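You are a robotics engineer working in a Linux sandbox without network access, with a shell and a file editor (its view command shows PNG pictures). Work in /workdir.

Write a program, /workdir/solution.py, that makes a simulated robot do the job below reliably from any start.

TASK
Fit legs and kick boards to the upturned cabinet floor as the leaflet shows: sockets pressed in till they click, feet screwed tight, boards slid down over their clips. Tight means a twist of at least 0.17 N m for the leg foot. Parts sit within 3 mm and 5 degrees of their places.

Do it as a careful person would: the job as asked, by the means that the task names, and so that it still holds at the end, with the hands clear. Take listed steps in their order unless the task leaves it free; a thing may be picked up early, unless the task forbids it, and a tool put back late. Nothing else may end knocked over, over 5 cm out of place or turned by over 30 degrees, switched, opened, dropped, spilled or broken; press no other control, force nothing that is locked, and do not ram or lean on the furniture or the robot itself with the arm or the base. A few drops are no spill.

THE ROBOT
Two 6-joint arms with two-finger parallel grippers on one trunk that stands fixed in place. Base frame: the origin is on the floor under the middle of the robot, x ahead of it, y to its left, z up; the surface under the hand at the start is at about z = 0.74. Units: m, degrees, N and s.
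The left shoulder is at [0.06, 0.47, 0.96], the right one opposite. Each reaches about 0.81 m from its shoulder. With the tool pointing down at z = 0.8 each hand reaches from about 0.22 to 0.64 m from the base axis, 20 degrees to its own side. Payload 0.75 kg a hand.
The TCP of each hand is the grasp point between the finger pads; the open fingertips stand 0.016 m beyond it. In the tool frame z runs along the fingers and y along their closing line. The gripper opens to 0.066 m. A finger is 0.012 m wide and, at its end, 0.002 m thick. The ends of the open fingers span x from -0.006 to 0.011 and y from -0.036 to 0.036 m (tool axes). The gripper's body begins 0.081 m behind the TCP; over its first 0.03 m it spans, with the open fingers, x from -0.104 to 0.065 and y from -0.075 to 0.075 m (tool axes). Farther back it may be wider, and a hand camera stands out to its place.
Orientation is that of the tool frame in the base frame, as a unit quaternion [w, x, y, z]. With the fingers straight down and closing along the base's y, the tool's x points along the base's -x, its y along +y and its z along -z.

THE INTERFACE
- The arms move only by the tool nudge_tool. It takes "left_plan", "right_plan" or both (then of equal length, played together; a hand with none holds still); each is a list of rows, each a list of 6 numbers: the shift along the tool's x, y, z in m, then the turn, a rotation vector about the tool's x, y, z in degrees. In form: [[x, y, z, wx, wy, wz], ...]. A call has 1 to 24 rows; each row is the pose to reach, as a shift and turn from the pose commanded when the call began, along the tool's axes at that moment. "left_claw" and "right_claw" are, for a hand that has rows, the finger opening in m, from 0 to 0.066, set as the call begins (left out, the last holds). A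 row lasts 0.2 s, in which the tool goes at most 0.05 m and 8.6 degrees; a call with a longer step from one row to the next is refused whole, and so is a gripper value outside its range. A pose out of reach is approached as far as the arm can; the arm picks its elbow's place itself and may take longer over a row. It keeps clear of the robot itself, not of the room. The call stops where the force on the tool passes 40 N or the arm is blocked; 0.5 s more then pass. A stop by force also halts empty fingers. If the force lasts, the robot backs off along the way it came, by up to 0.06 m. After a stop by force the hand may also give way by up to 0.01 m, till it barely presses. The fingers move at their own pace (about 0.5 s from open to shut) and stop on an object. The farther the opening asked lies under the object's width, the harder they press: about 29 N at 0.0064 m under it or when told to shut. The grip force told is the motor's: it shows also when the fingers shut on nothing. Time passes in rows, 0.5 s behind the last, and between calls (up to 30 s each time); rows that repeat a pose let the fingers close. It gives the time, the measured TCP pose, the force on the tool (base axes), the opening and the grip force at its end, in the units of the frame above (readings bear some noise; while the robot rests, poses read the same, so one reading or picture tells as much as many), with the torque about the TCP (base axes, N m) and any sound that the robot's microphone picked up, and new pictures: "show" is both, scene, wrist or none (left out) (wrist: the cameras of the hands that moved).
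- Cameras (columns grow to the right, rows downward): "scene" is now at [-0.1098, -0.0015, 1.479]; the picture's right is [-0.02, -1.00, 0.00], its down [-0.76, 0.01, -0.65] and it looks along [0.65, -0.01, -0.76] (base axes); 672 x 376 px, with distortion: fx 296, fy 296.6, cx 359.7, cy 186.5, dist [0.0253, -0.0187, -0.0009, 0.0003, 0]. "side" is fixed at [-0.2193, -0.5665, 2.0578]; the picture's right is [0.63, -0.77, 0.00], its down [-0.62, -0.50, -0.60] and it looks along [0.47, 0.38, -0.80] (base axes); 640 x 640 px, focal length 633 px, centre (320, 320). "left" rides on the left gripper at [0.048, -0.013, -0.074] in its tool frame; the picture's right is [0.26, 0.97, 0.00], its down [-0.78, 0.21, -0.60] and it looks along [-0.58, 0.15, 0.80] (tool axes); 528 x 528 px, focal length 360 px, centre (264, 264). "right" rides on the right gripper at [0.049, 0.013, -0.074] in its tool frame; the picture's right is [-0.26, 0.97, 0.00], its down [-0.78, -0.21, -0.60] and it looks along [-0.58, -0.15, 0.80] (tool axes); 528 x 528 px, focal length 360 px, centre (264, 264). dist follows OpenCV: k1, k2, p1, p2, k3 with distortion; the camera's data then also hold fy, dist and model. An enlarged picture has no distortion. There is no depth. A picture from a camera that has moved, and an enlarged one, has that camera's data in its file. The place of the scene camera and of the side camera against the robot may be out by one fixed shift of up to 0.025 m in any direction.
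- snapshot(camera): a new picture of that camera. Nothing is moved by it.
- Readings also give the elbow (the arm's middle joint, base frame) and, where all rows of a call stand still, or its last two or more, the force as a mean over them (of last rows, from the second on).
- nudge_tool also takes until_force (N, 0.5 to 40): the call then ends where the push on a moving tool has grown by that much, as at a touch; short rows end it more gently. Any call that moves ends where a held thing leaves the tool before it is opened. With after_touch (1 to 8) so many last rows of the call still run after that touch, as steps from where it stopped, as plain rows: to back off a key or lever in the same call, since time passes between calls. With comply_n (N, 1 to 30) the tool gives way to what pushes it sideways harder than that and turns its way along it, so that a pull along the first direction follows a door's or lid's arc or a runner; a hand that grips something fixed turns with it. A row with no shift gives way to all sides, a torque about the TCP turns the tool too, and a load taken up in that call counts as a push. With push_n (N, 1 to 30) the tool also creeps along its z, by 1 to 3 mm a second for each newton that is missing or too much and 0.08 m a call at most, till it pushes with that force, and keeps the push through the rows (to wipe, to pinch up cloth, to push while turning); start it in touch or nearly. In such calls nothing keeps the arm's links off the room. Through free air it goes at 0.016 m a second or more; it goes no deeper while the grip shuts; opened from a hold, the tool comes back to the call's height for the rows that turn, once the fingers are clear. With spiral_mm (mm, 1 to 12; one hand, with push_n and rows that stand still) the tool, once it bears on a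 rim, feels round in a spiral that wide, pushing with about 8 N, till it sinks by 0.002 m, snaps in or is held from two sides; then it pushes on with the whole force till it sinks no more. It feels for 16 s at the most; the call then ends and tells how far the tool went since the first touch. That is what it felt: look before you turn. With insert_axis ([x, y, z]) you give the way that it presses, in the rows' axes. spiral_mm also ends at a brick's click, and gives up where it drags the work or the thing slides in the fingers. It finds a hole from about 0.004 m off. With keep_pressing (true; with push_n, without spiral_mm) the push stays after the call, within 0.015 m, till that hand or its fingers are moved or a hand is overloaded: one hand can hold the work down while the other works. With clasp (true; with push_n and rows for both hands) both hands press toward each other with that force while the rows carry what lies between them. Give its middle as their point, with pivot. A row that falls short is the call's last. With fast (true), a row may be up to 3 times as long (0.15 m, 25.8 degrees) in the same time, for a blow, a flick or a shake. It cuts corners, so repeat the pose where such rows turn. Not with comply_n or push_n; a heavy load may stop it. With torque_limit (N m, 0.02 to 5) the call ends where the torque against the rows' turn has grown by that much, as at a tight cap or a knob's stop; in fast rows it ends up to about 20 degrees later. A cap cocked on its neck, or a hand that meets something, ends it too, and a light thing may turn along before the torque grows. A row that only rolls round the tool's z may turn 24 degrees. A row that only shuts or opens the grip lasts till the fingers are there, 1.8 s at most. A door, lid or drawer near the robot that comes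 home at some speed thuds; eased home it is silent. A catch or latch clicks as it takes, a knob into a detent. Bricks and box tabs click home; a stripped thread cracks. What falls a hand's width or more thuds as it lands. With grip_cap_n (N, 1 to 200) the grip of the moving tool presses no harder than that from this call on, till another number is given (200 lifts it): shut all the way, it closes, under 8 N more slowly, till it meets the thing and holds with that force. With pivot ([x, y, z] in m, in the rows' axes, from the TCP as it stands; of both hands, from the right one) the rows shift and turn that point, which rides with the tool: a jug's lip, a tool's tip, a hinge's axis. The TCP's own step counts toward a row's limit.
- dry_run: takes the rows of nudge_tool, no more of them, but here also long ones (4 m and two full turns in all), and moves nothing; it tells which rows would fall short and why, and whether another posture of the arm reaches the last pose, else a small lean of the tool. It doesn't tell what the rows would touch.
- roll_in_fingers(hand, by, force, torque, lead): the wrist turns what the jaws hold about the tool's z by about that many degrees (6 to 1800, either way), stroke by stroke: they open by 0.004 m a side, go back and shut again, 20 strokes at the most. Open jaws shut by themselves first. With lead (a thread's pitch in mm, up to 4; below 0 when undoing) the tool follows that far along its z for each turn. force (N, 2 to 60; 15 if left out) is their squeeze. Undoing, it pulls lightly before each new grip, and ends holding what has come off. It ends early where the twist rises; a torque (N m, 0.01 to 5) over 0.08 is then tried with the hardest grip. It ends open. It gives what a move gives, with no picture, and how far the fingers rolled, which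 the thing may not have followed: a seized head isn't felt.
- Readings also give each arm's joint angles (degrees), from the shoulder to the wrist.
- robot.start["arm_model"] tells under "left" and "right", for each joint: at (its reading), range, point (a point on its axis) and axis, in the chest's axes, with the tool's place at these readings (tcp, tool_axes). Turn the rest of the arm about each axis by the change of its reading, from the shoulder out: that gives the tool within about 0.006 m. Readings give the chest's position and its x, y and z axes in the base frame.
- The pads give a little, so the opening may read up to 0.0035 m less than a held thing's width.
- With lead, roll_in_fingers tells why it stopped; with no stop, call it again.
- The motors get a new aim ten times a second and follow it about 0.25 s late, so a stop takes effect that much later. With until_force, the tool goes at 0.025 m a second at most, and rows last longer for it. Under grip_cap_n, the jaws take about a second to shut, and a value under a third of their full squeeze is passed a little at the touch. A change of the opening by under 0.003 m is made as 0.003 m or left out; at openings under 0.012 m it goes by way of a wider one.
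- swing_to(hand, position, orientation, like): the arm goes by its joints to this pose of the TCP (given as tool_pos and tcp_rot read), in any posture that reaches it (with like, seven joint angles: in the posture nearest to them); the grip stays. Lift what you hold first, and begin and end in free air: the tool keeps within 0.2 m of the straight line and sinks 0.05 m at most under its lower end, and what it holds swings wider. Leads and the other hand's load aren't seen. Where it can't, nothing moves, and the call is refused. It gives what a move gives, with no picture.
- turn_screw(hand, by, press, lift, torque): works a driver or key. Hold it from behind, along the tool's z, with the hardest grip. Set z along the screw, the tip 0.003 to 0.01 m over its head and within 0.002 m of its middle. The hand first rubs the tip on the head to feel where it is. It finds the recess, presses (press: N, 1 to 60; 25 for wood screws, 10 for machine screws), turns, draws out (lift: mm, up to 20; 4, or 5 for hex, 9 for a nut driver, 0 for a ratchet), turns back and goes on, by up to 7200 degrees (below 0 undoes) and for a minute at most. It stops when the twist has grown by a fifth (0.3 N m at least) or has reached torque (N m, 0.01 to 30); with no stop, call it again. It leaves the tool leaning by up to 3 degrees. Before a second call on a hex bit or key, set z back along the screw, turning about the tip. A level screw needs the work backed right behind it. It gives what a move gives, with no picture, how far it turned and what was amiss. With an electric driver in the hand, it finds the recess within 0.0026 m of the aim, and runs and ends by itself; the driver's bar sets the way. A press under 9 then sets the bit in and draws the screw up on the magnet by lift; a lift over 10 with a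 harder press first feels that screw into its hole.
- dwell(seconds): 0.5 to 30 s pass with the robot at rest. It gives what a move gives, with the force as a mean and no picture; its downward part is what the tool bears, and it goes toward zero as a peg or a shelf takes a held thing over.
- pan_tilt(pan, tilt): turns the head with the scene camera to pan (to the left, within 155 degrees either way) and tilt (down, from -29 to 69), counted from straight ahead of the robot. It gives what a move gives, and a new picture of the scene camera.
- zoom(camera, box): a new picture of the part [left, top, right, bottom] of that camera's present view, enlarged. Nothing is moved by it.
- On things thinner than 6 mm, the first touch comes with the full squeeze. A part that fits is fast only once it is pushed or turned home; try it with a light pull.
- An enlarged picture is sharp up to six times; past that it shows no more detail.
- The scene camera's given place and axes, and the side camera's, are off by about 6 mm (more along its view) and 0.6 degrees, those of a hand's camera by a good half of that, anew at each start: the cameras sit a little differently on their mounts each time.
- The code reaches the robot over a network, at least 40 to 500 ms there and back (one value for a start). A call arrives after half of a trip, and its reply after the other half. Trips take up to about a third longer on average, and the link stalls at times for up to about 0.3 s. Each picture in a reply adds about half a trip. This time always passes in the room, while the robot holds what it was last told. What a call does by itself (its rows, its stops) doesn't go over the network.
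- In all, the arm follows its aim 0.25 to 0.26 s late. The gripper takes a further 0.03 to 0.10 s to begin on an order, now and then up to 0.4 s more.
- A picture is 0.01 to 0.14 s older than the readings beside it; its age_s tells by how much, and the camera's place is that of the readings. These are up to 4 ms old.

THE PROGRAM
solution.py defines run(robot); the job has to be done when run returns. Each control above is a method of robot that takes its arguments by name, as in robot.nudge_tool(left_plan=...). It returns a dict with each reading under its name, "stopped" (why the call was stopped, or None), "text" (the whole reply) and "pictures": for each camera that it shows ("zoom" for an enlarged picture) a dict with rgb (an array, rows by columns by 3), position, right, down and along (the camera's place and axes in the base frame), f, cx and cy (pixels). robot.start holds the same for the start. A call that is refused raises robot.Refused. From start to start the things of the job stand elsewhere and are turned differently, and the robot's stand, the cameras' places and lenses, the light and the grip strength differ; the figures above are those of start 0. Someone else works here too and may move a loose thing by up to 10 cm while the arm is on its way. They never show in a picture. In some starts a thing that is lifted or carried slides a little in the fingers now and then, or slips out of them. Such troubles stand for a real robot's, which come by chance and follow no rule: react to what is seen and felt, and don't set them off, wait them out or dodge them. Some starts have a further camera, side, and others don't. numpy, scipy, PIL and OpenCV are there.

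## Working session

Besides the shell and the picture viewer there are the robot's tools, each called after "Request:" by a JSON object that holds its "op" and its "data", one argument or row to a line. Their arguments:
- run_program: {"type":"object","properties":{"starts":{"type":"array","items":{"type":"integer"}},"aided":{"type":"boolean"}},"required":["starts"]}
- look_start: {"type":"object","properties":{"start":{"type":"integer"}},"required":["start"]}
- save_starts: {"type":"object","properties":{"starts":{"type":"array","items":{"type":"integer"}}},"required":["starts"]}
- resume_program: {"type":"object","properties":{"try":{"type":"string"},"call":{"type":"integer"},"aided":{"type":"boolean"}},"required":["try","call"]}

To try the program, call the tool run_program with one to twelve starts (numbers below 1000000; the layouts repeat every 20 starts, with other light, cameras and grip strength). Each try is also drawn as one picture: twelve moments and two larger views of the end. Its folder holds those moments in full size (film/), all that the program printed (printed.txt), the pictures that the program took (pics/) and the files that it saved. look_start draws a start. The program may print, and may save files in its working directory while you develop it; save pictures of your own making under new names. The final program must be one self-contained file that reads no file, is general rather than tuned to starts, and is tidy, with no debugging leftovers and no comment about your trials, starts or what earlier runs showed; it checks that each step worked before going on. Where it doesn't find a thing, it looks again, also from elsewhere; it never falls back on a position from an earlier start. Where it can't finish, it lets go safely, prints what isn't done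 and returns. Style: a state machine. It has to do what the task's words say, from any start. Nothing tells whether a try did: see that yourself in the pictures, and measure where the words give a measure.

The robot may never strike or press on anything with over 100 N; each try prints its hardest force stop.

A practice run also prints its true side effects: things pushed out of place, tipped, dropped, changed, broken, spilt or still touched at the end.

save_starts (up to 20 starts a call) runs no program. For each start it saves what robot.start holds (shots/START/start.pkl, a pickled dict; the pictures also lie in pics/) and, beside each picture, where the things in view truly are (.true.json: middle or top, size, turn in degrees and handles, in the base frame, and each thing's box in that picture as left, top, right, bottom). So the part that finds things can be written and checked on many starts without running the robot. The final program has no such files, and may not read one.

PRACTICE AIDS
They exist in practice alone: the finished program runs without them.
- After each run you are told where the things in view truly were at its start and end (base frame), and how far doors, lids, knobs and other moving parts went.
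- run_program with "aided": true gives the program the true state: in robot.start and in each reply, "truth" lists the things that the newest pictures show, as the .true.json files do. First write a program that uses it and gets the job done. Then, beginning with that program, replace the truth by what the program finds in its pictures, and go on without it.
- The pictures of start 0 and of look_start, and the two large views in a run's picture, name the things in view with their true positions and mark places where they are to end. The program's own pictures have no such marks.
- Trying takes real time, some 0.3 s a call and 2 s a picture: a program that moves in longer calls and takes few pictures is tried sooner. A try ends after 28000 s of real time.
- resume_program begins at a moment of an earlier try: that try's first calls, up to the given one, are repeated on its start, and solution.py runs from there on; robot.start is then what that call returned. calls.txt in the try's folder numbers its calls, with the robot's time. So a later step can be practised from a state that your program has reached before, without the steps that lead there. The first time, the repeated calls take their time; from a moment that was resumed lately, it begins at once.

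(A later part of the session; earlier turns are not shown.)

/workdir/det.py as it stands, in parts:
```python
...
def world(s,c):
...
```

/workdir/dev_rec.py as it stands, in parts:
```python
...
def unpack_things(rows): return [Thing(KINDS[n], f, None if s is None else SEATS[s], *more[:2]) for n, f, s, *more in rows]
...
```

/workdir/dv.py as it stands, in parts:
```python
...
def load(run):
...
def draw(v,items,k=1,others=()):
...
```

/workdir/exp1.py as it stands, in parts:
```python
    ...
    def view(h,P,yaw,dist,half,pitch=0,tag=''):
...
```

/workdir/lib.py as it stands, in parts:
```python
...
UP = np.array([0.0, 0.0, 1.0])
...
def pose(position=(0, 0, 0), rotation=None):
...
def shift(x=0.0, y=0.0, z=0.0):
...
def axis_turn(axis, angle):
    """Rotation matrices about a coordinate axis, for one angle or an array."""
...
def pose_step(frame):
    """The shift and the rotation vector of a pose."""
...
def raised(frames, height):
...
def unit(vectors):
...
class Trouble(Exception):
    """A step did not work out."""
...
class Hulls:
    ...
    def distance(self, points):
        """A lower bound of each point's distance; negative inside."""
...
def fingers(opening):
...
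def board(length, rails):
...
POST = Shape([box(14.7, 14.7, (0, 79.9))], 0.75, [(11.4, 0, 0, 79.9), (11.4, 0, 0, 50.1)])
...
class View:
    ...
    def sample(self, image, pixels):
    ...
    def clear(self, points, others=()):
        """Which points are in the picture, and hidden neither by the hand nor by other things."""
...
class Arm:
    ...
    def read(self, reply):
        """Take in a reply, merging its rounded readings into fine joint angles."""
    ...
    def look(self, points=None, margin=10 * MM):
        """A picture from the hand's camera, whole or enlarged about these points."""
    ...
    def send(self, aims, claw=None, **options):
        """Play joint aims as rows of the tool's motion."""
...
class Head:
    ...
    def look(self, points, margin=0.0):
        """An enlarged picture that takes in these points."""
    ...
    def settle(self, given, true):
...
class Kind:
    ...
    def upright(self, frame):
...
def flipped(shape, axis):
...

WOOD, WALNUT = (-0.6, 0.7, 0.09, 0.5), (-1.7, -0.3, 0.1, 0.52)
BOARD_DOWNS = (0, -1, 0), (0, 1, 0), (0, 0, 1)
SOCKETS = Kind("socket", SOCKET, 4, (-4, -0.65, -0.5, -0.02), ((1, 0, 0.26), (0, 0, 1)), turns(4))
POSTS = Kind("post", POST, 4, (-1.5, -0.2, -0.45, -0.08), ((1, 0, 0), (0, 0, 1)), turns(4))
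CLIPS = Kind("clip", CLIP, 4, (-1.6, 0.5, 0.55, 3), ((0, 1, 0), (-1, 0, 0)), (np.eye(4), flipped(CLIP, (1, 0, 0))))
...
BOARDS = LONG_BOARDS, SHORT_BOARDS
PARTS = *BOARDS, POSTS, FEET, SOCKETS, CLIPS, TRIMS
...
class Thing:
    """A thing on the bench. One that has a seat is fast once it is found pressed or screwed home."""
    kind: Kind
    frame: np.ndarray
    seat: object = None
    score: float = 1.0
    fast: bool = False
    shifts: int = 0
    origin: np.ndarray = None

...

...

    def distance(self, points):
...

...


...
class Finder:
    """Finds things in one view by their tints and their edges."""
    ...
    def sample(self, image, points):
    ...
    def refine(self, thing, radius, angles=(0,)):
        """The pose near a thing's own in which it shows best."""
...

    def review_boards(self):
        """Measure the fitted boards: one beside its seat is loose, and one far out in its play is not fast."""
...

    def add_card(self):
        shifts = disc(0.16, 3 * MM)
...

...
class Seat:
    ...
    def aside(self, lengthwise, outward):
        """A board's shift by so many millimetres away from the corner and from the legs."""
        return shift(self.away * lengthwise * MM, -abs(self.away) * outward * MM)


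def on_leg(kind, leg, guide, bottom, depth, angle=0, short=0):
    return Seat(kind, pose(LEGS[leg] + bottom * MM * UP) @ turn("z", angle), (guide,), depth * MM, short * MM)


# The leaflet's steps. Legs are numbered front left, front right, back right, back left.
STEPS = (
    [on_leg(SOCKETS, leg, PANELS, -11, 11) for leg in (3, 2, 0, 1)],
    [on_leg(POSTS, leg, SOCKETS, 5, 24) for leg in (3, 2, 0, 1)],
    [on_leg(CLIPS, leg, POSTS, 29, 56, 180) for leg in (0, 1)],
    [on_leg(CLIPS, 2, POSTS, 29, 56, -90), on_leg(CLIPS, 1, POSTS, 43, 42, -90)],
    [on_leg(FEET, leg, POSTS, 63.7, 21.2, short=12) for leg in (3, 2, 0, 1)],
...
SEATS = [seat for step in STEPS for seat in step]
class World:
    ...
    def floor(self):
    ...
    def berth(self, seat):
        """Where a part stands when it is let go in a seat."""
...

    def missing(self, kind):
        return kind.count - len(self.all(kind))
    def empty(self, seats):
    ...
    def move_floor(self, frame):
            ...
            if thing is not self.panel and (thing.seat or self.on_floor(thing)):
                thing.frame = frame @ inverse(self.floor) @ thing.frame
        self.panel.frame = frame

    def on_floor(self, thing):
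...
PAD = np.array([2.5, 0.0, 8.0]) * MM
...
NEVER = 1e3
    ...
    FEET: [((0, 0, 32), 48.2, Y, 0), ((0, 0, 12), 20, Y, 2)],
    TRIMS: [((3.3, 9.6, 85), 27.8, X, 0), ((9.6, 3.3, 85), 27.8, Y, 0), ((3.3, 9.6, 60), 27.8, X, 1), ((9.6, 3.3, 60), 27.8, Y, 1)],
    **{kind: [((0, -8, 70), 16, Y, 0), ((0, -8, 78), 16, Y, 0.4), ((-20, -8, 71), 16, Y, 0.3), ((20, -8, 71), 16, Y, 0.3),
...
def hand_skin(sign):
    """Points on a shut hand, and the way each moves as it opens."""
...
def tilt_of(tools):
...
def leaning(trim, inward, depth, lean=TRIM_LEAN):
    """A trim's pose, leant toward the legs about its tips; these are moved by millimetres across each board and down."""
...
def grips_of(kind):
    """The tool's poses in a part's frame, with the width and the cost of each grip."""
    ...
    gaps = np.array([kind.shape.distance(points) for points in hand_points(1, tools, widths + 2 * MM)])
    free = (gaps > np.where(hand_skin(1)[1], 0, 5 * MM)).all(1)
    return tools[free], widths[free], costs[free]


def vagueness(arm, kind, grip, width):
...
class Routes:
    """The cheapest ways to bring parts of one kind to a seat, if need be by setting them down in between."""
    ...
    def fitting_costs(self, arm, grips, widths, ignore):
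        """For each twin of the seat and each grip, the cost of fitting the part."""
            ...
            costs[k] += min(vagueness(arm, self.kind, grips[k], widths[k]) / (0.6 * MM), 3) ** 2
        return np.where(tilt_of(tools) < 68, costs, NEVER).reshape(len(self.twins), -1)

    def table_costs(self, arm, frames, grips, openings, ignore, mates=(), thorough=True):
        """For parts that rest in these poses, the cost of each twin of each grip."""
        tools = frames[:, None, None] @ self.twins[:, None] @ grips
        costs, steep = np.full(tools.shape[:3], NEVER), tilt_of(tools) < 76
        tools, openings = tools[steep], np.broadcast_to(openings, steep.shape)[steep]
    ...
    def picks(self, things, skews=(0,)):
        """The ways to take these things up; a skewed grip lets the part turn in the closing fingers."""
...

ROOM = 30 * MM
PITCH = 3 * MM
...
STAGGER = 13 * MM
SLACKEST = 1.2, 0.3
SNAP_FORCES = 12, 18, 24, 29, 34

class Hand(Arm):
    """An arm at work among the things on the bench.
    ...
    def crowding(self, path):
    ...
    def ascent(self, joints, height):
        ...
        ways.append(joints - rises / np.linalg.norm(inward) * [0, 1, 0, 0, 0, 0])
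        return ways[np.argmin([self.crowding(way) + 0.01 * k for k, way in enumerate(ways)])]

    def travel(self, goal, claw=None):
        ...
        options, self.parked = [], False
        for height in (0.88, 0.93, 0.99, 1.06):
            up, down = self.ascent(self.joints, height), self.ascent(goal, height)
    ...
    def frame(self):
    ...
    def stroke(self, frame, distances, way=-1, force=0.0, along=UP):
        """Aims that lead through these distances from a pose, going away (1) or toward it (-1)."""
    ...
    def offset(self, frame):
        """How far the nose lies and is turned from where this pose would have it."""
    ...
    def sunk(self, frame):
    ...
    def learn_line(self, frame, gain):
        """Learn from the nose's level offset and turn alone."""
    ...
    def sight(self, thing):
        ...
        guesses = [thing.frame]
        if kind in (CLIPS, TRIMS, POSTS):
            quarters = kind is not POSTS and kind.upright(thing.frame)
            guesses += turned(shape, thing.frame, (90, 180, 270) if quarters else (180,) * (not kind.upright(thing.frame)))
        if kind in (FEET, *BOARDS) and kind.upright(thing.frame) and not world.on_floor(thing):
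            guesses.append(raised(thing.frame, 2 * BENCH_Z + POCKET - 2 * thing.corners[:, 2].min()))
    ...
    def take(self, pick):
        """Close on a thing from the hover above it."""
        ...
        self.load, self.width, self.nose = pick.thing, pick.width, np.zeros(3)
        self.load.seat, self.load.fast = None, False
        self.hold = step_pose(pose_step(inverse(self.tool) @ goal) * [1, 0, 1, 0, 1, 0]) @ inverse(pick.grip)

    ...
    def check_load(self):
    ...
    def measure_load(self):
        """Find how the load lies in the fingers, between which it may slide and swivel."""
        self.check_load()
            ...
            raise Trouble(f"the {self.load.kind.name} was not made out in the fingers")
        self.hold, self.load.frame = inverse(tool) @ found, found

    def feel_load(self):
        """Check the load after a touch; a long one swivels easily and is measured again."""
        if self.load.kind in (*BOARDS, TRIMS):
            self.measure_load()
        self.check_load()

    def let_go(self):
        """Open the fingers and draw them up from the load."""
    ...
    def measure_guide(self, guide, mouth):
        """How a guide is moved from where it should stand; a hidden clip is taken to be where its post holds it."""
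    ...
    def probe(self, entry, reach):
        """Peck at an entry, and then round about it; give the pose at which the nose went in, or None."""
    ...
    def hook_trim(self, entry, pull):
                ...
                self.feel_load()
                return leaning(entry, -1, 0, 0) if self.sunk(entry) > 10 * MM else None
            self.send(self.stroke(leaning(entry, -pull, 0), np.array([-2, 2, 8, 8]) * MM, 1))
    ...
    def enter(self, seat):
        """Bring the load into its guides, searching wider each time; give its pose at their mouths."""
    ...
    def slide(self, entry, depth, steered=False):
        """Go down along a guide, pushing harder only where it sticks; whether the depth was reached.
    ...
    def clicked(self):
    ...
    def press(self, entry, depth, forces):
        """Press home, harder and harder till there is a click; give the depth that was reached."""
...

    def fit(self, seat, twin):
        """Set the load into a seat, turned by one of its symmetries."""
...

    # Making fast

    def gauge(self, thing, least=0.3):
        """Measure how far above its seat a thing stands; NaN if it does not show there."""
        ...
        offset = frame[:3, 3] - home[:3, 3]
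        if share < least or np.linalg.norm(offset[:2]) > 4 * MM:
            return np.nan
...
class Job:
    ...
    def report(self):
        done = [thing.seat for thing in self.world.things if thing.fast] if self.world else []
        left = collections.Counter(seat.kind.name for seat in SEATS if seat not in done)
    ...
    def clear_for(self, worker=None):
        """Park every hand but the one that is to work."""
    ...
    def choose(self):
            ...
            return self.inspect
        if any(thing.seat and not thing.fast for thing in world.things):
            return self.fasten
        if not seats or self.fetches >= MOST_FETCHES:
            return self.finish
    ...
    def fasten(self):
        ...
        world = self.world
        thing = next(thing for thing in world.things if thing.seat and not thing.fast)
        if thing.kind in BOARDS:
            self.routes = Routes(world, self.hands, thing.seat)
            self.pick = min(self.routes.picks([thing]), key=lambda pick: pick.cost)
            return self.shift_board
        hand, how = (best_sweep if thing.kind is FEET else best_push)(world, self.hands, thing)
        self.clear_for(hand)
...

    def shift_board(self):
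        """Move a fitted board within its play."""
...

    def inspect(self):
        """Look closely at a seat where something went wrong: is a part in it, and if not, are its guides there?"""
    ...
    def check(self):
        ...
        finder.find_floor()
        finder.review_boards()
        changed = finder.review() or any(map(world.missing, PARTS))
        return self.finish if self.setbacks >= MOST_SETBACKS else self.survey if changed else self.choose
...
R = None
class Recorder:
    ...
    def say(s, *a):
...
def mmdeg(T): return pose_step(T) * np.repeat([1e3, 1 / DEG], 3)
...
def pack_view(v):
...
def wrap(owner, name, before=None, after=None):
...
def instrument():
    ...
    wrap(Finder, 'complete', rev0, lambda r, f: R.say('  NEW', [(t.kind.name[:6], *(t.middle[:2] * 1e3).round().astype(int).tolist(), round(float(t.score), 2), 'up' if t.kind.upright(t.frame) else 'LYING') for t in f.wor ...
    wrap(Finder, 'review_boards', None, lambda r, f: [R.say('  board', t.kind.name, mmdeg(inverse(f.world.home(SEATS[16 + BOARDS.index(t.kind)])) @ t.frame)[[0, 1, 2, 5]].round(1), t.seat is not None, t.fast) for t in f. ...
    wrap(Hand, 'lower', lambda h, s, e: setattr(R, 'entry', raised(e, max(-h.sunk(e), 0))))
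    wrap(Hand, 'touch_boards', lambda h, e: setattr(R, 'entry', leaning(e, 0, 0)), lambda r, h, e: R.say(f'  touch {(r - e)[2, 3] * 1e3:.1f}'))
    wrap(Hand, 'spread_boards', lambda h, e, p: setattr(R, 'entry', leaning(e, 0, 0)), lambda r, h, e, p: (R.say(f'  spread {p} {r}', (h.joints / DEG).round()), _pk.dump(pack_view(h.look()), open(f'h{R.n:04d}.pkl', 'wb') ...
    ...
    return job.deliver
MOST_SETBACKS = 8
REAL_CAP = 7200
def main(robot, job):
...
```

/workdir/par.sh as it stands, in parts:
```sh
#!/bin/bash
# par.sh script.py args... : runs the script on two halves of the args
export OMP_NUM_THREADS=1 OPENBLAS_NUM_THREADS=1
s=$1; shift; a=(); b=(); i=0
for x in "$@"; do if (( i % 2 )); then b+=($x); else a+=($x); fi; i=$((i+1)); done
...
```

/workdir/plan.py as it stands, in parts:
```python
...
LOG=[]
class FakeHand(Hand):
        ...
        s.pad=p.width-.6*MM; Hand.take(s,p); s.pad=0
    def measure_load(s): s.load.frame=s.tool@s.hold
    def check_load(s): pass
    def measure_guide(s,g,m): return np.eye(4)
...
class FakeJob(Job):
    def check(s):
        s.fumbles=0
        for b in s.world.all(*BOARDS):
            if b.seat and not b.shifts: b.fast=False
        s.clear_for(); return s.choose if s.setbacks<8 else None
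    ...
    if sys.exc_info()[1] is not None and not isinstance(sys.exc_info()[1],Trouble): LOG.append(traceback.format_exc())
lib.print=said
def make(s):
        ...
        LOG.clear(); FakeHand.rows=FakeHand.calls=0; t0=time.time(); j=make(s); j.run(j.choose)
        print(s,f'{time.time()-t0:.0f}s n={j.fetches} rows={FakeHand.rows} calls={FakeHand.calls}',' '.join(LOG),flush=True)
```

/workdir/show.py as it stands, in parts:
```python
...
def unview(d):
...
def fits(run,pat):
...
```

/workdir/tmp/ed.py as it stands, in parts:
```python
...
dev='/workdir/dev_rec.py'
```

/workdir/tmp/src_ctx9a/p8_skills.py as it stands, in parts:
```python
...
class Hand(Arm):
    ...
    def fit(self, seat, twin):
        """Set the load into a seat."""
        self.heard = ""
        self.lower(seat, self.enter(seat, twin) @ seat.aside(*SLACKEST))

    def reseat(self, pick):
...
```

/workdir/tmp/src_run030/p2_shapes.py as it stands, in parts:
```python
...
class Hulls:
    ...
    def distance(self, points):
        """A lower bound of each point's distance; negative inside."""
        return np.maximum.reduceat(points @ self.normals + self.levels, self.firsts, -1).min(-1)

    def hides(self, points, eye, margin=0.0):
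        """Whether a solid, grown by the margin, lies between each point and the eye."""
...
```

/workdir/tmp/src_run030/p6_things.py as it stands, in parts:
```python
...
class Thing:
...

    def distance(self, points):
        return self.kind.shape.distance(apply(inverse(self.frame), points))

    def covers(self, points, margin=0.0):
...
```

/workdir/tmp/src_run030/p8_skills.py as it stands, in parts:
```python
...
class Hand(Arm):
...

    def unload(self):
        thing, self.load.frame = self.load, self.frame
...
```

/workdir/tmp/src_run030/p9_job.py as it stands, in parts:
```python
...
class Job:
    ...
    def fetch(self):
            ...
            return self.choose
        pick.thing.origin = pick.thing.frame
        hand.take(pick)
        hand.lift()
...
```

```bash
cd /workdir && cat > tmp/headtrim.py <<'E'
import sys; sys.path.insert(0,'/workdir')
from show import *
ims=[]
for run in sys.argv[1:]:
    v=unview(pickle.load(open(sorted(glob.glob(f'runs/{run}/ov*.pkl'))[-1],'rb')))
    last=pickle.load(open(f'runs/{run}/log.pkl','rb'))['last']; T=unpack_things(last['things']); W=World(T[0].frame); W.things+=T[1:]
    for t in W.all(TRIMS):
        home=W.home(t.seat); oth=screens(W.things,t)
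        f,s=locate(t.kind.shape,v,turned(t.kind.shape,home,(-6,-3,0,3,6)),disc(5*MM,1.2*MM),LEVEL,oth,5,blurs=FINE_BLURS[:4])
        mid=TRIM.middle[None]
        e=(apply(inverse(W.floor)@f,mid)-apply(t.seat.frame,mid))*1e3
        print(run[-2:],f'{s:.2f}',e[0].round(1),'yaw',round(heading(inverse(home)@f)/DEG,1), 'px/mm',round(v.focal/np.linalg.norm(v.eye-t.middle)*1e-3,2))
        I=draw(v,[(t.kind.shape,f)],1,oth); c=v.pixels(t.middle[None])[0].astype(int)
        ims.append(cv2.resize(np.hstack([X[c[1]-50:c[1]+50,c[0]-35:c[0]+35] for X in (v.rgb,I)]),None,fx=3,fy=3,interpolation=cv2.INTER_CUBIC))
grid(ims,3,'tmp/s.jpg',1)
E
python3 tmp/headtrim.py 030_start54 030_start27 030_start30 030_start22 030_start39
```

```text
54 0.69 [-1.1  0.6  0. ] yaw 1.9 px/mm 0.82
27 0.74 [ 0.6 -0.8  0. ] yaw 3.5 px/mm 0.82
30 0.74 [ 0.1 -2.8  0. ] yaw 2.2 px/mm 0.84
22 0.69 [-2.1  1.   0. ] yaw -6.1 px/mm 0.78
39 0.68 [-2.1 -0.1  0. ] yaw 0.4 px/mm 0.82
```

View /workdir/tmp/s.jpg

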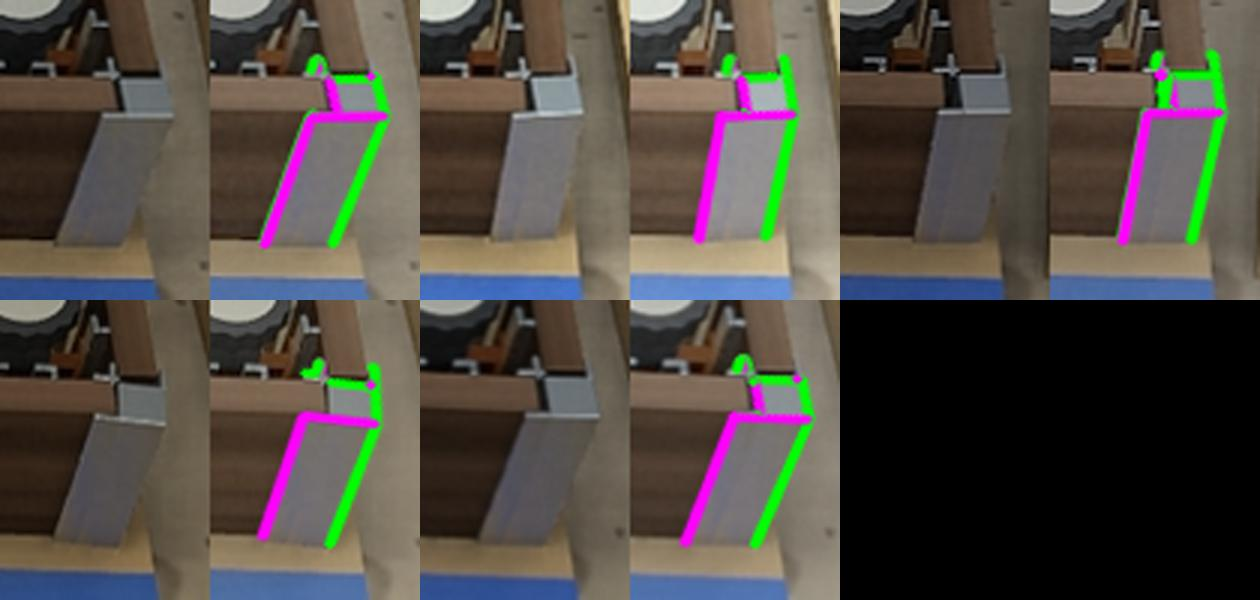

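```bash
cd /workdir && cat > tmp/e1.py <<'E'
exec(open('/workdir/tmp/ed.py').read())
# --- things
sub(p6,'''    """A thing on the bench. One that has a seat is fast once it is found pressed or screwed home."""
''','''    """A thing on the bench.

    One that has a seat is fast once it is found pressed or screwed home. Its misfit is the share
    of the tolerance by which it stands off, and it is askew if it is to be shifted within its play.
    """
''')
sub(p6,'''    shifts: int = 0
''','''    askew: bool = False
    misfit: float = 0.0
    shifts: int = 0
''')
s=open(p6).read(); a=s.index('    def review_boards(self):'); b=s.index('    def add_card(self):')
open(p6,'w').write(s[:a]+'''    def judge(self, thing):
        """Measure a fitted board or trim; a board is loose if it is beside its seat, and stays once the trim is on."""
        seat, middle = thing.seat, pose(thing.kind.shape.middle)
        thing.frame = self.refine(thing, 6 * MM, range(-9, 10, 3)) if thing.kind is TRIMS else self.refine(thing, 0.04)
        x, y, *_, angle = pose_step(inverse(self.world.home(seat) @ middle) @ thing.frame @ middle)
        misfit = max(np.hypot(x, y) / (3 * MM), abs(angle) / (5 * DEG))
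        if thing.kind is TRIMS:
            thing.misfit, thing.askew = misfit, thing.shifts < 3 and misfit > 0.75
        elif misfit > 2:
            thing.seat, thing.fast = None, False
        elif self.world.empty(STEPS[-1]):
            thing.misfit, thing.askew = misfit, thing.shifts < 4 and (misfit > 0.87 or seat.away * x < 1.2 * MM)

'''+s[b:])
sub(p6,'''        return shift(self.away * lengthwise * MM, -abs(self.away) * outward * MM)
''','''        return shift(self.away * lengthwise * MM, -abs(self.away) * outward * MM)

    @property
    def ease(self):
        """The shift within its play that leaves room between the trim and the boards' ends."""
        return shift(-0.6 * MM, -0.6 * MM) if self.kind is TRIMS else self.aside(1.9, 0.4)
''')
sub(p6,'''WOOD, WALNUT = (-0.6''','''def by_bore(frame, view, others=()):
    """A post's pose, turned end for end unless its bore shows where the pose has it."""
    eye = apply(inverse(frame), view.eye[None])[0]
    top = eye[2] > POST.middle[2]
    end = POST.high[2] * top * UP
    spokes = axis_turn(2, np.arange(24) * 15 * DEG)[..., 0]
    rim, bore = (apply(frame, end + radius * MM * spokes) for radius in (13, 9.6))
    seen = view.clear(rim, others) & view.clear(bore, others)
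    if unit(eye - end)[2] * (1 if top else -1) < 0.25 or seen.sum() < 8:
        return frame
    outer, inner = (view.sample(view.shades, view.pixels(ring[seen])).mean(1) for ring in (rim, bore))
    return frame if (np.median(abs(outer - inner)) > 0.15) == top else frame @ flipped(POST, (1, 0, 0))


WOOD, WALNUT = (-0.6''')
# --- planning
sub(p7,'''((3.3, 9.6, 60), 27.8, X, 1), ((9.6, 3.3, 60), 27.8, Y, 1)],''','''((3.3, 9.6, 60), 27.8, X, 1), ((9.6, 3.3, 60), 27.8, Y, 1),
            ((0, 16.8, 90), 21.2, X, 6), ((16.8, 0, 90), 21.2, Y, 6)],''')
sub(p7,'''    free = (gaps > np.where(hand_skin(1)[1], 0, 5 * MM)).all(1)
''','''    free = (gaps > np.where(hand_skin(1)[1], 0, 5 * MM)).all(1)
    free[free] = [fingers(width + 4 * MM).distance(apply(inverse(tool), kind.shape.points)).min() > 1.2 * MM
                  for tool, width in zip(tools[free], widths[free])]
''')
sub(p7,'''        return np.where(tilt_of(tools) < 68, costs, NEVER).reshape(len(self.twins), -1)''',
'''        steep = (tilt_of(tools) < 68) & (tilt_of(tools @ arm.mount) < 76)
        return np.where(steep, costs, NEVER).reshape(len(self.twins), -1)''')
sub(p7,'''        tools = frames[:, None, None] @ self.twins[:, None] @ grips
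''','''        if len(frames) > 1 and len(frames) * len(self.twins) * len(grips) > 40000:
            return np.concatenate([self.table_costs(arm, half, grips, openings, ignore, mates, thorough)
                                   for half in np.array_split(frames, 2)])
        tools = frames[:, None, None] @ self.twins[:, None] @ grips
''')
# --- skills
sub(p8,'ROOM = 30 * MM','ROOM = 40 * MM')
sub(p8,'SLACKEST = 1.2, 0.3\n','')
sub(p8,'''        return ways[np.argmin([self.crowding(way) + 0.01 * k for k, way in enumerate(ways)])]''',
'''        stretches = [max(0, 1 - way[-1, 2] / (28 * DEG)) for way in ways]
        return ways[np.argmin([self.crowding(way) + 0.01 * k + 0.3 * stretches[k] for k, way in enumerate(ways)])]''')
sub(p8,'(0.88, 0.93, 0.99, 1.06)','(0.9, 0.95, 1.0, 1.06)')
sub(p8,'''        if kind in (CLIPS, TRIMS, POSTS):
            quarters = kind is not POSTS and kind.upright(thing.frame)
            guesses += turned(shape, thing.frame, (90, 180, 270) if quarters else (180,) * (not kind.upright(thing.frame)))
''','''        if kind in (CLIPS, TRIMS) and not thing.seat:
            guesses += turned(shape, thing.frame, (90, 180, 270) if kind.upright(thing.frame) else (180,))
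''')
sub(p8,'''        thing.frame = frame

    def approach''','''        thing.frame = by_bore(frame, view, others) if kind is POSTS else frame

    def approach''')
sub(p8,'''        self.load.seat, self.load.fast = None, False
''','''        self.load.seat, self.load.fast, self.load.askew, self.load.misfit = None, False, False, 0.0
''')
sub(p8,'''        """Find how the load lies in the fingers, between which it may slide and swivel."""''',
'''        """Find how the load lies in the fingers, between which it may slide and swivel; give the view of it."""''')
sub(p8,'''        self.hold, self.load.frame = inverse(tool) @ found, found
''','''        self.hold, self.load.frame = inverse(tool) @ found, found
        return view
''')
sub(p8,'''            self.measure_load()
            moved = self.measure_guide(guide, mouth)
''','''            view = self.measure_load()
            if seat.kind is POSTS and by_bore(self.frame, view)[2, 2] < 0:
                self.hold = self.hold @ flipped(POST, (1, 0, 0))
                raise Trouble("the post is held upside down")
            moved = self.measure_guide(guide, mouth)
''')
sub(p8,'return leaning(entry, -1, 0, 0) if self.sunk(entry) > 10 * MM else None','return entry if self.sunk(entry) > 10 * MM else None')
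s=open(p8).read(); a=s.index('    def fit(self, seat, twin):'); b=s.index('    # Making fast')
open(p8,'w').write(s[:a]+'''    def settle(self, goal):
        """Dip the load within its guides' play till it lands on this pose; a board's length counts most."""
        self.nose = apply(inverse(self.hold), PAD[None])[0]
        weights = (1, 0.5, 0) if self.load.kind in BOARDS else (0.7, 0.7, 0)
        for _ in range(7):
            self.send(self.stroke(goal, [7 * MM] * 2, 1) + self.stroke(goal, np.r_[6:-2:-1.5, -1.5, -1.5] * MM))
            if np.linalg.norm(self.offset(goal)[:3] @ goal[:3, :3] * weights) < 0.45 * MM:
                break
            self.learn_line(goal, 0.6)

    def lower(self, seat, entry):
        """Take the load down its guides along the line of this pose; give how far short of its berth it stays."""
        depth, steered = entry[2, 3] - self.world.berth(seat)[2, 3], seat.kind in (*BOARDS, TRIMS)
        if seat.kind is SOCKETS:
            self.press(entry, depth, SNAP_FORCES)
            if not self.clicked():
                raise Trouble("the socket did not click")
            return 0.0
        down = self.slide(entry, depth, steered)
        if not down:
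            self.measure_load()
            ledge = self.sunk(entry)
            if ledge < depth - 6 * MM and self.probe(raised(entry, -ledge), 0.8 * MM) is not None:
                down = self.slide(entry, depth, steered)
        if down and steered:
            self.settle(raised(entry, -depth))
        return depth - (self.sunk(entry) if steered else self.press(entry, depth, (3,)))

    def leave(self, seat, frame):
        """Let go of the load, which stands in a seat in this pose."""
        self.check_load()
        thing = self.load
        thing.seat, thing.fast = seat, seat.kind is SOCKETS
        try:
            self.let_go()
        finally:
            thing.frame = frame

    def fit(self, seat, twin):
        """Set the load into a seat, turned by one of its symmetries."""
        self.heard, self.hold = "", self.hold @ inverse(twin)
        short = self.lower(seat, self.enter(seat) @ seat.ease)
        if short > (40 if seat.kind is TRIMS else 3.5) * MM:
            raise Trouble(f"the {seat.kind.name} stuck on its way down")
        self.leave(seat, raised(self.world.berth(seat), short * (seat.kind is TRIMS)))

    def reseat(self, pick):
        """Lift a fitted board or trim a little, and set it down where it is at ease."""
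        thing, seat = pick.thing, pick.thing.seat
        move = inverse(thing.frame) @ self.world.home(seat) @ seat.ease
        thing.shifts += 1
        self.approach(pick)
        goal = thing.frame @ move
        self.take(pick)
        self.settle(goal)
        self.leave(seat, self.world.home(seat))

'''+s[b:])
sub(p8,'np.linalg.norm(offset[:2]) > 4 * MM:','np.linalg.norm(offset[:2]) > 5.5 * MM:')
# --- job
sub(p9,'if thing.fast] if self.world','if thing.fast and thing.misfit <= 1] if self.world')
sub(p9,'''        if any(thing.seat and not thing.fast for thing in world.things):
            return self.fasten
''','''        if world.unfinished():
            return self.fasten
''')
sub(p9,'''        thing = next(thing for thing in world.things if thing.seat and not thing.fast)
        if thing.kind in BOARDS:
            self.routes = Routes(world, self.hands, thing.seat)
            self.pick = min(self.routes.picks([thing]), key=lambda pick: pick.cost)
            return self.shift_board
''','''        thing = world.unfinished()[0]
        if thing.askew or thing.kind in BOARDS:
            self.routes = Routes(world, self.hands, thing.seat)
            self.pick = min(self.routes.picks([thing]), key=lambda pick: (pick.width, pick.cost))
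            return self.adjust
''')
s=open(p9).read(); a=s.index('    def shift_board(self):'); b=s.index('    def inspect(self):')
open(p9,'w').write(s[:a]+'''    def adjust(self):
        """Move a fitted board or trim within its play."""
        hand, thing = self.pick.arm, self.pick.thing
        self.clear_for(hand)
        hand.reseat(self.pick)
        if hand.gauge(thing) > 2 * MM:
            raise Trouble(f"the {thing.kind.name} is not home")
        thing.fast = True
        return self.check

'''+s[b:])
sub(p9,'''        finder.review_boards()
''','''        for board in (board for board in world.all(*BOARDS) if board.seat):
            finder.judge(board)
        for trim in (trim for trim in world.all(TRIMS) if trim.fast):
            Finder(self.head.look(trim.corners, 0.02), world).judge(trim)
''')
sub(p6,'''    def missing(self, kind):''','''    def unfinished(self):
        return [thing for thing in self.things if thing.seat and (thing.askew or not thing.fast)]

    def missing(self, kind):''')
# --- dev
s=open(dev).read(); a=s.index("    wrap(Finder, 'review_boards'"); b=s.index("    wrap(Hand, 'touch_boards'")
open(dev,'w').write(s[:a]+'''    def judged(r, f, t):
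        seat = SEATS[16 + (*BOARDS, TRIMS).index(t.kind)]; m = pose(t.kind.shape.middle)
        R.say('  judge', t.kind.name, mmdeg(inverse(f.world.home(seat) @ m) @ t.frame @ m)[[0, 1, 2, 5]].round(1), f'seat {t.seat is not None} fast {t.fast} askew {t.askew}')
        if t.kind is TRIMS:
            _pk.dump(pack_view(f.view), open(f'z{R.n:04d}.pkl', 'wb'))
            if FORCE_SHIFT and not t.shifts: t.askew = True
    wrap(Finder, 'judge', None, judged)
    wrap(Hand, 'lower', lambda h, s, e: setattr(R, 'entry', e))
    wrap(Hand, 'settle', lambda h, g: (setattr(R, 'entry', g), R.say('  settle')))
    real_bore = by_bore
    def bore(frame, *a):
        r = real_bore(frame, *a)
        if r is not frame: R.say('  >>> FLIPPED')
        return r
    globals()['by_bore'] = bore
'''+s[b:])
sub(dev,'MOST_SETBACKS = 8\n','MOST_SETBACKS = 10\nFORCE_SHIFT = True\n')
sub('/workdir/plan.py','''        for b in s.world.all(*BOARDS):
            if b.seat and not b.shifts: b.fast=False''','''        for b in s.world.all(*BOARDS,TRIMS):
            if b.seat and b.fast and not b.shifts: b.askew=True''')
sub('/workdir/plan.py','''    def measure_load(s): s.load.frame=s.tool@s.hold''','''    def measure_load(s): s.load.frame=s.tool@s.hold
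    def reseat(s,p): LOG.append(f'reseat-{p.thing.kind.name[:2]}{p.arm.side[0]}{tilt_of(p.thing.frame@p.approach):.0f}c{p.cost:.1f}w{p.width*1e3:.0f}o{p.opening*1e3:.0f}'); Hand.reseat(s,p)''')
sub('/workdir/plan.py','lib.print=said','lib.print=said; lib.by_bore=lambda f,*a:f')
E
python3 - <<'E'
import pickle
from lib import *
pickle.dump({k.name:grips_of(k) for k in PARTS},open('tmp/grips_old.pkl','wb'))
E
python3 tmp/e1.py && python3 build.py lib && python3 - <<'E'
import pickle,time
from lib import *
old=pickle.load(open('tmp/grips_old.pkl','rb'))
for k in PARTS:
    t0=time.time(); t,w,c=grips_of(k); print(k.name,len(old[k.name][0]),len(t),[(x,int((old[k.name][2]==x).sum()),int((c==x).sum())) for x in np.unique(c)],round(time.time()-t0,1))
t,w,c=grips_of(TRIMS)
for T in t[c==6]: print((apply(T,PAD[None])[0]*1e3).round(1),T[:3,2].round(2),T[:3,0].round(2))
E
```

```text
long board 318 312 [(np.float64(0.0), 36, 36), (np.float64(0.3), 74, 72), (np.float64(0.4), 38, 38), (np.float64(2.0), 26, 26), (np.float64(3.0), 144, 140)] 0.4
short board 315 302 [(np.float64(0.0), 38, 36), (np.float64(0.3), 68, 62), (np.float64(0.4), 39, 39), (np.float64(2.0), 26, 25), (np.float64(3.0), 144, 140)] 0.3
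post 300 300 [(np.float64(0.0), 50, 50), (np.float64(0.5), 50, 50), (np.float64(1.0), 50, 50), (np.float64(1.2), 50, 50), (np.float64(1.5), 100, 100)] 0.0
foot 70 68 [(np.int64(0), 50, 50), (np.int64(2), 20, 18)] 0.0
socket 150 146 [(np.float64(0.0), 32, 31), (np.float64(1.2), 68, 65), (np.float64(2.0), 50, 50)] 0.1
clip 400 400 [(np.float64(0.0), 100, 100), (np.float64(0.7), 100, 100), (np.float64(1.2), 200, 200)] 0.1
corner trim 381 429 [(np.int64(0), 181, 181), (np.int64(1), 200, 200), (np.int64(6), 0, 48)] 0.2
[ 0.  16.8 90. ] [ 0.    0.09 -1.  ] [-0.   -1.   -0.09]
[ 0.  16.8 90. ] [ 0.  0. -1.] [-0. -1. -0.]
[ 0.  16.8 90. ] [-0.   -0.09 -1.  ] [-0.   -1.    0.09]
[ 0.  16.8 90. ] [-0.   -0.17 -0.98] [-0.   -0.98  0.17]
[ 0.  16.8 90. ] [-0.   -0.26 -0.97] [-0.   -0.97  0.26]
[ 0.  16.8 90. ] [-0.   -0.34 -0.94] [-0.   -0.94  0.34]
[ 0.  16.8 90. ] [-0.   -0.42 -0.91] [-0.   -0.91  0.42]
[ 0.  16.8 90. ] [-0.   -0.5  -0.87] [-0.   -0.87  0.5 ]
[ 0.  16.8 90. ] [-0.   -0.57 -0.82] [-0.   -0.82  0.57]
[ 0.  16.8 90. ] [-0.   -0.64 -0.77] [-0.   -0.77  0.64]
[ 0.  16.8 90. ] [-0.   -0.71 -0.71] [-0.   -0.71  0.71]
[ 0.  16.8 90. ] [-0.   -0.64  0.77] [0.   0.77 0.64]
[ 0.  16.8 90. ] [-0.   -0.5   0.87] [0.   0.87 0.5 ]
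[ 0.  16.8 90. ] [-0.   -0.57 -0.82] [ 0.    0.82 -0.57]
[ 0.  16.8 90. ] [-0.   -0.5  -0.87] [ 0.    0.87 -0.5 ]
[ 0.  16.8 90. ] [-0.   -0.42 -0.91] [ 0.    0.91 -0.42]
[ 0.  16.8 90. ] [-0.   -0.34 -0.94] [ 0.    0.94 -0.34]
[ 0.  16.8 90. ] [-0.   -0.26 -0.97] [ 0.    0.97 -0.26]
[ 0.  16.8 90. ] [-0.   -0.17 -0.98] [ 0.    0.98 -0.17]
[ 0.  16.8 90. ] [-0.   -0.09 -1.  ] [ 0.    1.   -0.09]
[ 0.  16.8 90. ] [-0. -0. -1.] [ 0.  1. -0.]
[ 0.  16.8 90. ] [-0.   -0.5   0.87] [-0.   -0.87 -0.5 ]
[ 0.  16.8 90. ] [-0.   -0.64  0.77] [-0.   -0.77 -0.64]
[ 0.  16.8 90. ] [-0.   -0.77  0.64] [-0.   -0.64 -0.77]
[16.8  0.  90. ] [ 0.09  0.   -1.  ] [-1.    0.   -0.09]
[16.8  0.  90. ] [ 0.  0. -1.] [-1.  0. -0.]
[16.8  0.  90. ] [-0.09  0.   -1.  ] [-1.    0.    0.09]
[16.8  0.  90. ] [-0.17  0.   -0.98] [-0.98  0.    0.17]
[16.8  0.  90. ] [-0.26  0.   -0.97] [-0.97  0.    0.26]
[16.8  0.  90. ] [-0.34  0.   -0.94] [-0.94  0.    0.34]
[16.8  0.  90. ] [-0.42  0.   -0.91] [-0.91  0.    0.42]
[16.8  0.  90. ] [-0.5   0.   -0.87] [-0.87  0.    0.5 ]
[16.8  0.  90. ] [-0.57  0.   -0.82] [-0.82  0.    0.57]
[16.8  0.  90. ] [-0.64  0.   -0.77] [-0.77  0.    0.64]
[16.8  0.  90. ] [-0.71  0.   -0.71] [-0.71  0.    0.71]
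[16.8  0.  90. ] [-0.64  0.    0.77] [0.77 0.   0.64]
[16.8  0.  90. ] [-0.5   0.    0.87] [0.87 0.   0.5 ]
[16.8  0.  90. ] [-0.57  0.   -0.82] [ 0.82 -0.   -0.57]
[16.8  0.  90. ] [-0.5   0.   -0.87] [ 0.87 -0.   -0.5 ]
[16.8  0.  90. ] [-0.42  0.   -0.91] [ 0.91 -0.   -0.42]
[16.8  0.  90. ] [-0.34  0.   -0.94] [ 0.94 -0.   -0.34]
[16.8  0.  90. ] [-0.26  0.   -0.97] [ 0.97 -0.   -0.26]
[16.8  0.  90. ] [-0.17  0.   -0.98] [ 0.98 -0.   -0.17]
[16.8  0.  90. ] [-0.09  0.   -1.  ] [ 1.   -0.   -0.09]
[16.8  0.  90. ] [-0.  0. -1.] [ 1. -0. -0.]
[16.8  0.  90. ] [-0.5   0.    0.87] [-0.87  0.   -0.5 ]
[16.8  0.  90. ] [-0.64  0.    0.77] [-0.77  0.   -0.64]
[16.8  0.  90. ] [-0.77  0.    0.64] [-0.64  0.   -0.77]
```

```bash
cd /workdir && python3 - <<'E'
exec(open('/workdir/tmp/ed.py').read())
sub(p8,'''                self.hold = self.hold @ flipped(POST, (1, 0, 0))
''','''                self.relabel(flipped(POST, (1, 0, 0)))
''')
sub(p8,'''        self.heard, self.hold = "", self.hold @ inverse(twin)
''','''        self.heard = ""
        self.relabel(inverse(twin))
''')
sub(p8,'''    def unload(self):''','''    def relabel(self, change):
        """Take the load to lie turned by this change, under which it looks alike."""
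        self.hold, self.load.origin = self.hold @ change, self.load.origin @ change

    def unload(self):''')
sub(p8,'''        self.load.seat, self.load.fast, self.load.askew, self.load.misfit = None, False, False, 0.0
''','''        self.load.loosen()
''')
sub(p9,'''        pick.thing.origin = pick.thing.frame
''','')
sub(p6,'''            thing.seat, thing.fast = None, False
        elif self.world.empty''','''            thing.loosen()
        elif self.world.empty''')
sub(p6,'''    def distance(self, points):
        return self.kind.shape.distance(apply(inverse(self.frame), points))
''','''    def loosen(self):
        self.seat, self.fast, self.askew, self.misfit, self.origin = None, False, False, 0.0, self.frame

    def distance(self, points):
        return self.kind.shape.distance(apply(inverse(self.frame), points))
''')
sub('/workdir/plan.py',"print(s,f'{time.time()-t0:.0f}s n=","import resource; print(s,f'{time.time()-t0:.0f}s mem={resource.getrusage(0).ru_maxrss>>10} n=")
E
python3 build.py lib; time ./par.sh plan.py 14 0 1 3 5 8
```

```text
14 162s mem=314 n=28 rows=6675 calls=571 l down r l down r l l down r r l down r l l down r l l down r l down r l down r r swr105/40 r swr335/0 r swr335/0 r swr335/0 lo16r0c0 reseat-lor0c0.0w16o30 sh17r45c4 down [room 1] sh17r5c0 reseat-shr0c0.0w16o30 co18r15c0 tampr0 reseat-cor5c9.2w21o29 <<All parts are fitted.>>
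1 39s mem=341 n=19 rows=5490 calls=455 l l l l l l l po7l50c6 l l l l l swl335/0 r swl105/40 r swl335/0 r swl335/0 lo16r30c0 reseat-lol0c0.0w16o30 sh17r15c0 reseat-shr15c0.2w16o30 co18r35c1 tampr0 reseat-cor5c9.2w21o29 <<All parts are fitted.>>
5 79s mem=402 n=21 rows=5671 calls=481 l l l so3l25c5 down l l l l l l l l l l swl335/0 l swl105/40 r swl335/0 r swl335/0 lo16r30c1 reseat-lol0c0.0w16o30 sh17r25c0 reseat-shr15c0.2w16o30 co18r0c0 down co18l20c0 tampr0 reseat-cor5c9.2w21o29 <<All parts are fitted.>>
0 101s mem=358 n=24 rows=6161 calls=531 l l down r l so3l45c6 down r l r l l l l l down r cl11l45c5 down r l swl190/5 r swr115/35 l swl335/0 r swr335/0 lo16r20c3 down lo16l0c1 reseat-lol0c0.0w16o30 sh17r0c0 reseat-shr5c0.0w16o30 co18r20c0 tampr0 reseat-cor5c9.2w21o29 <<All parts are fitted.>>
3 52s mem=358 n=5 rows=702 calls=68 r l down r l down r <<Setback: no socket was found that a hand can fit.>> <<Setback: no socket was found that a hand can fit.>> <<Not done: 1 x socket, 4 x post, 4 x clip, 4 x foot, 1 x long board, 1 x short board, 1 x corner trim>>
8 93s mem=420 n=23 rows=6342 calls=538 po7l50c2 down l l down r l l l l down r l l l l l down r l l swl110/40 r swr105/40 r swl335/0 r swr335/0 lo16r10c0 reseat-lol5c0.0w16o30 sh17r10c0 reseat-shr5c0.1w16o30 co18r25c0 tampr0 reseat-cor5c9.2w21o29 <<All parts are fitted.>>
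real	4m40.799s
user	8m24.302s
sys	0m18.473s
```

```bash
cd /workdir && cat > tmp/t.py <<'E'
import sys; sys.path.insert(0,'/workdir')
from plan import *
for s in range(20):
    j=make(s); W=j.world
    W.things=[t for t in W.things if t.kind not in PARTS]
    out=[]
    for n,seat in enumerate(SEATS[:16]):
        r=Routes(W,j.hands,seat); ex=r.extra<1; best=(NEVER,)
        for h in j.hands:
            c=r.fitting_costs(h,r.grips[ex],r.widths[ex],[])
            k=np.unravel_index(c.argmin(),c.shape); T=W.home(seat)@r.twins[k[0]]@r.grips[ex][k[1]]
            best=min(best,(c.min(),h.side[0],tilt_of(T),tilt_of(T@h.mount)))
        if best[0]>2: out.append(f'{n}:{best[0]:.0f}'+(f'{best[1]}{best[2]:.0f}/{best[3]:.0f}' if len(best)>1 else ''))
        W.things.append(Thing(seat.kind,W.home(seat),seat))
    print(s,(W.floor[:2,3]*1e3).round(),' '.join(out))
E
python3 tmp/t.py; sed -i 's/tilt_of(tools @ arm.mount) < 76/tilt_of(tools @ arm.mount) < 176/' lib.py; python3 tmp/t.py; python3 build.py lib
```

```text
0 [477.  47.] 
1 [478. 100.] 1:2l40/76 10:2l40/76
2 [ 480. -100.] 0:2r40/76
3 [ 576. -159.] 0:1000 4:3r50/17
4 [526.   1.] 
5 [484.  99.] 1:2l40/10 10:4l35/71
6 [480.  50.] 
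7 [479.  -1.] 
8 [534.   5.] 
9 [478.  -1.] 
10 [481.   3.] 
11 [480. -97.] 0:2r40/10
12 [ 481. -103.] 0:2r40/10
13 [479. -48.] 
14 [ 480. -103.] 0:2r40/76
15 [473. -97.] 0:2r40/9
16 [477. 104.] 1:2l40/9 10:2l35/71
17 [474. -99.] 0:2r40/10
18 [524.  44.] 1:3r45/13 10:6r55/21
19 [ 482. -102.] 0:2r40/10
0 [477.  47.] 
1 [478. 100.] 1:2l40/76 10:2l40/76
2 [ 480. -100.] 0:2r40/76
3 [ 576. -159.] 0:6r55/91 4:3r50/86
4 [526.   1.] 
5 [484.  99.] 1:2l40/76 10:2l45/81
6 [480.  50.] 
7 [479.  -1.] 
8 [534.   5.] 
9 [478.  -1.] 
10 [481.   3.] 
11 [480. -97.] 0:2r40/76
12 [ 481. -103.] 
13 [479. -48.] 
14 [ 480. -103.] 0:2r40/76
15 [473. -97.] 0:2r40/76
16 [477. 104.] 
17 [474. -99.] 
18 [524.  44.] 1:3r45/81 10:6r55/91
19 [ 482. -102.] 0:2r40/76
```

```bash
cd /workdir && python3 - <<'E'
exec(open('/workdir/tmp/ed.py').read())
sub(p7,'''        steep = (tilt_of(tools) < 68) & (tilt_of(tools @ arm.mount) < 76)
        return np.where(steep, costs, NEVER).reshape(len(self.twins), -1)''','''        costs += (np.maximum(tilt_of(tools @ arm.mount) - 70, 0) / (1 if self.kind is POSTS else 15)) ** 2
        return np.where(tilt_of(tools) < 68, np.minimum(costs, NEVER), NEVER).reshape(len(self.twins), -1)''')
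E
python3 build.py lib; python3 tmp/t.py | awk 'NF>3'; time ./par.sh plan.py 3 18 15 7
```

```text
1 [478. 100.] 1:2l40/10 10:2l40/76
2 [ 480. -100.] 0:2r40/10
3 [ 576. -159.] 0:7r50/86 4:3r50/17
5 [484.  99.] 1:2l40/10 10:3l40/76
11 [480. -97.] 0:2r40/10
12 [ 481. -103.] 0:2r40/10
14 [ 480. -103.] 0:2r40/10
15 [473. -97.] 0:2r40/9
16 [477. 104.] 1:2l40/9
17 [474. -99.] 0:2r40/10
18 [524.  44.] 1:3r45/13 10:6r55/21
19 [ 482. -102.] 0:2r40/10
3 174s mem=322 n=27 rows=7136 calls=601 r l down r l down r l down r r r l l down r l down r l down r l down r cl11l50c6 down r r swr80/50 r swr135/25 r swr155/20 r swr335/0 lo16r0c0 reseat-lor0c0.0w16o30 sh17r5c0 reseat-shr0c0.0w16o30 co18r35c1 tampr0 reseat-cor5c9.2w21o29 <<All parts are fitted.>>
15 162s mem=353 n=25 rows=6245 calls=534 fo15r25c0 down r r l l down r l po5r50c4 l l down r l l down r l down r l down r r swr110/40 r swr335/0 r swr335/0 r swr335/0 lo16r10c0 reseat-lor0c0.0w16o30 sh17r5c0 reseat-shr0c0.0w16o30 co18r15c0 tampr0 reseat-cor5c9.2w21o29 <<All parts are fitted.>>
18 145s mem=602 n=22 rows=6171 calls=517 l l down r l l l l down r l l l l l down r l l swl135/35 r swr100/45 r swl335/0 r swr335/0 lo16r20c0 reseat-lol0c0.0w16o30 sh17r15c0 reseat-shr15c0.1w16o30 co18r60c6 tampr0 reseat-cor5c9.2w21o29 <<All parts are fitted.>>
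7 112s mem=602 n=24 rows=6367 calls=532 fo15l45c2 down l l down r l l l l down r l po7l60c6 down r l l l down r l l swl135/25 r swr140/25 r swl335/0 r swr335/0 lo16r10c0 reseat-lol0c0.0w16o30 sh17r5c0 reseat-shr0c0.0w16o30 co18r15c0 tampr0 reseat-cor5c9.2w21o29 <<All parts are fitted.>>
real	5m37.334s
user	9m24.018s
sys	0m22.388s
```

```bash
cd /workdir && python3 - <<'E'
exec(open('/workdir/tmp/ed.py').read())
sub(p2,'''        """A lower bound of each point's distance; negative inside."""
''','''        """A lower bound of each point's distance; negative inside."""
        if len(points) > 20000:
            return np.concatenate([self.distance(some) for some in np.array_split(points, 8)])
''')
E
python3 build.py dev; free -m; python3 tmp/trimonly.py 18 0; cat > tmp/t2.py <<'E'
import sys; sys.path.insert(0,'/workdir')
from show import *
# offline check of by_bore and judge on recorded pictures
n=0
for run in ('030_start25','030_start22'):
    for d in fits(run,''):
        if d['kind']=='post' and d['who'] in('sight','measure_load'):
            f=by_bore(d['found'],d['views'][0],d['others']); n+=1
            if f is not d['found']: print(run,d['name'],d['who'],'flipped',d['found'][2,2].round(2))
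print(n)
for run in ('030_start22','030_start39'):
    v=unview(pickle.load(open(sorted(glob.glob(f'runs/{run}/ov*.pkl'))[-1],'rb')))
    last=pickle.load(open(f'runs/{run}/log.pkl','rb'))['last']; T=unpack_things(last['things']); W=World(T[0].frame); W.things+=T[1:]; W.bench=last['bench']
    t=W.all(TRIMS)[0]; c=v.pixels(t.middle[None])[0]; k=2.5; o=(c-[110,62]).astype(int)
    z=View(dict(rgb=cv2.resize(v.rgb[o[1]:o[1]+150,o[0]:o[0]+268],None,fx=k,fy=k,interpolation=cv2.INTER_CUBIC),f=v.focal*k,cx=(v.centre[0]+.5-o[0])*k,cy=(v.centre[1]+.5-o[1])*k),v.frame)
    for view,things in ((v,W.all(*BOARDS)),(z,[t])):
        for x in things: Finder(view,W).judge(x); print(x.kind.name,x.misfit,x.askew,mmdeg(inverse(W.home(x.seat))@x.frame))
E
python3 tmp/t2.py
```

```text
               total        used        free      shared  buff/cache   available
Mem:            3987         367        3381          13         486        3619
Swap:              0           0           0
touch -5.5
spread True [-4.6 -4.4 -8.   0.  -0.   0. ]
hooked True [ -3.   -3.  -24.5  -0.   -0.   -0. ]
18 co18r60c6 tampr0 reseat-cor5c9.2w21o29 <<All parts are fitted.>>
touch -5.5
spread True [-4.5 -4.5 -8.  -0.   0.  -0. ]
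hooked True [ -3.   -3.  -24.5  -0.    0.   -0. ]
0 co18r20c0 tampr0 reseat-cor5c9.2w21o29 <<All parts are fitted.>>
030_start25 0382_52 sight flipped 1.0
030_start25 0387_53 measure_load flipped 1.0
030_start25 0389_54 measure_load flipped 1.0
38
short board 0.0 False [-0.66  0.24  0.    0.    0.    0.07]
long board 0.0 False [-0.87 -0.67  0.    0.    0.   -0.33]
corner trim 1.2122792311222443 True [-1.83  1.11  0.    0.    0.   -6.06]
long board 0.0 False [-0.87 -0.19  0.    0.    0.   -0.69]
short board 0.0 False [-0.98 -0.62  0.    0.    0.    0.27]
corner trim 0.3245321883229164 False [-0.66 -0.72  0.    0.    0.    0.11]
```

```bash
cd /workdir && cp -r src tmp/src_run031
```

```text
(no output)
```

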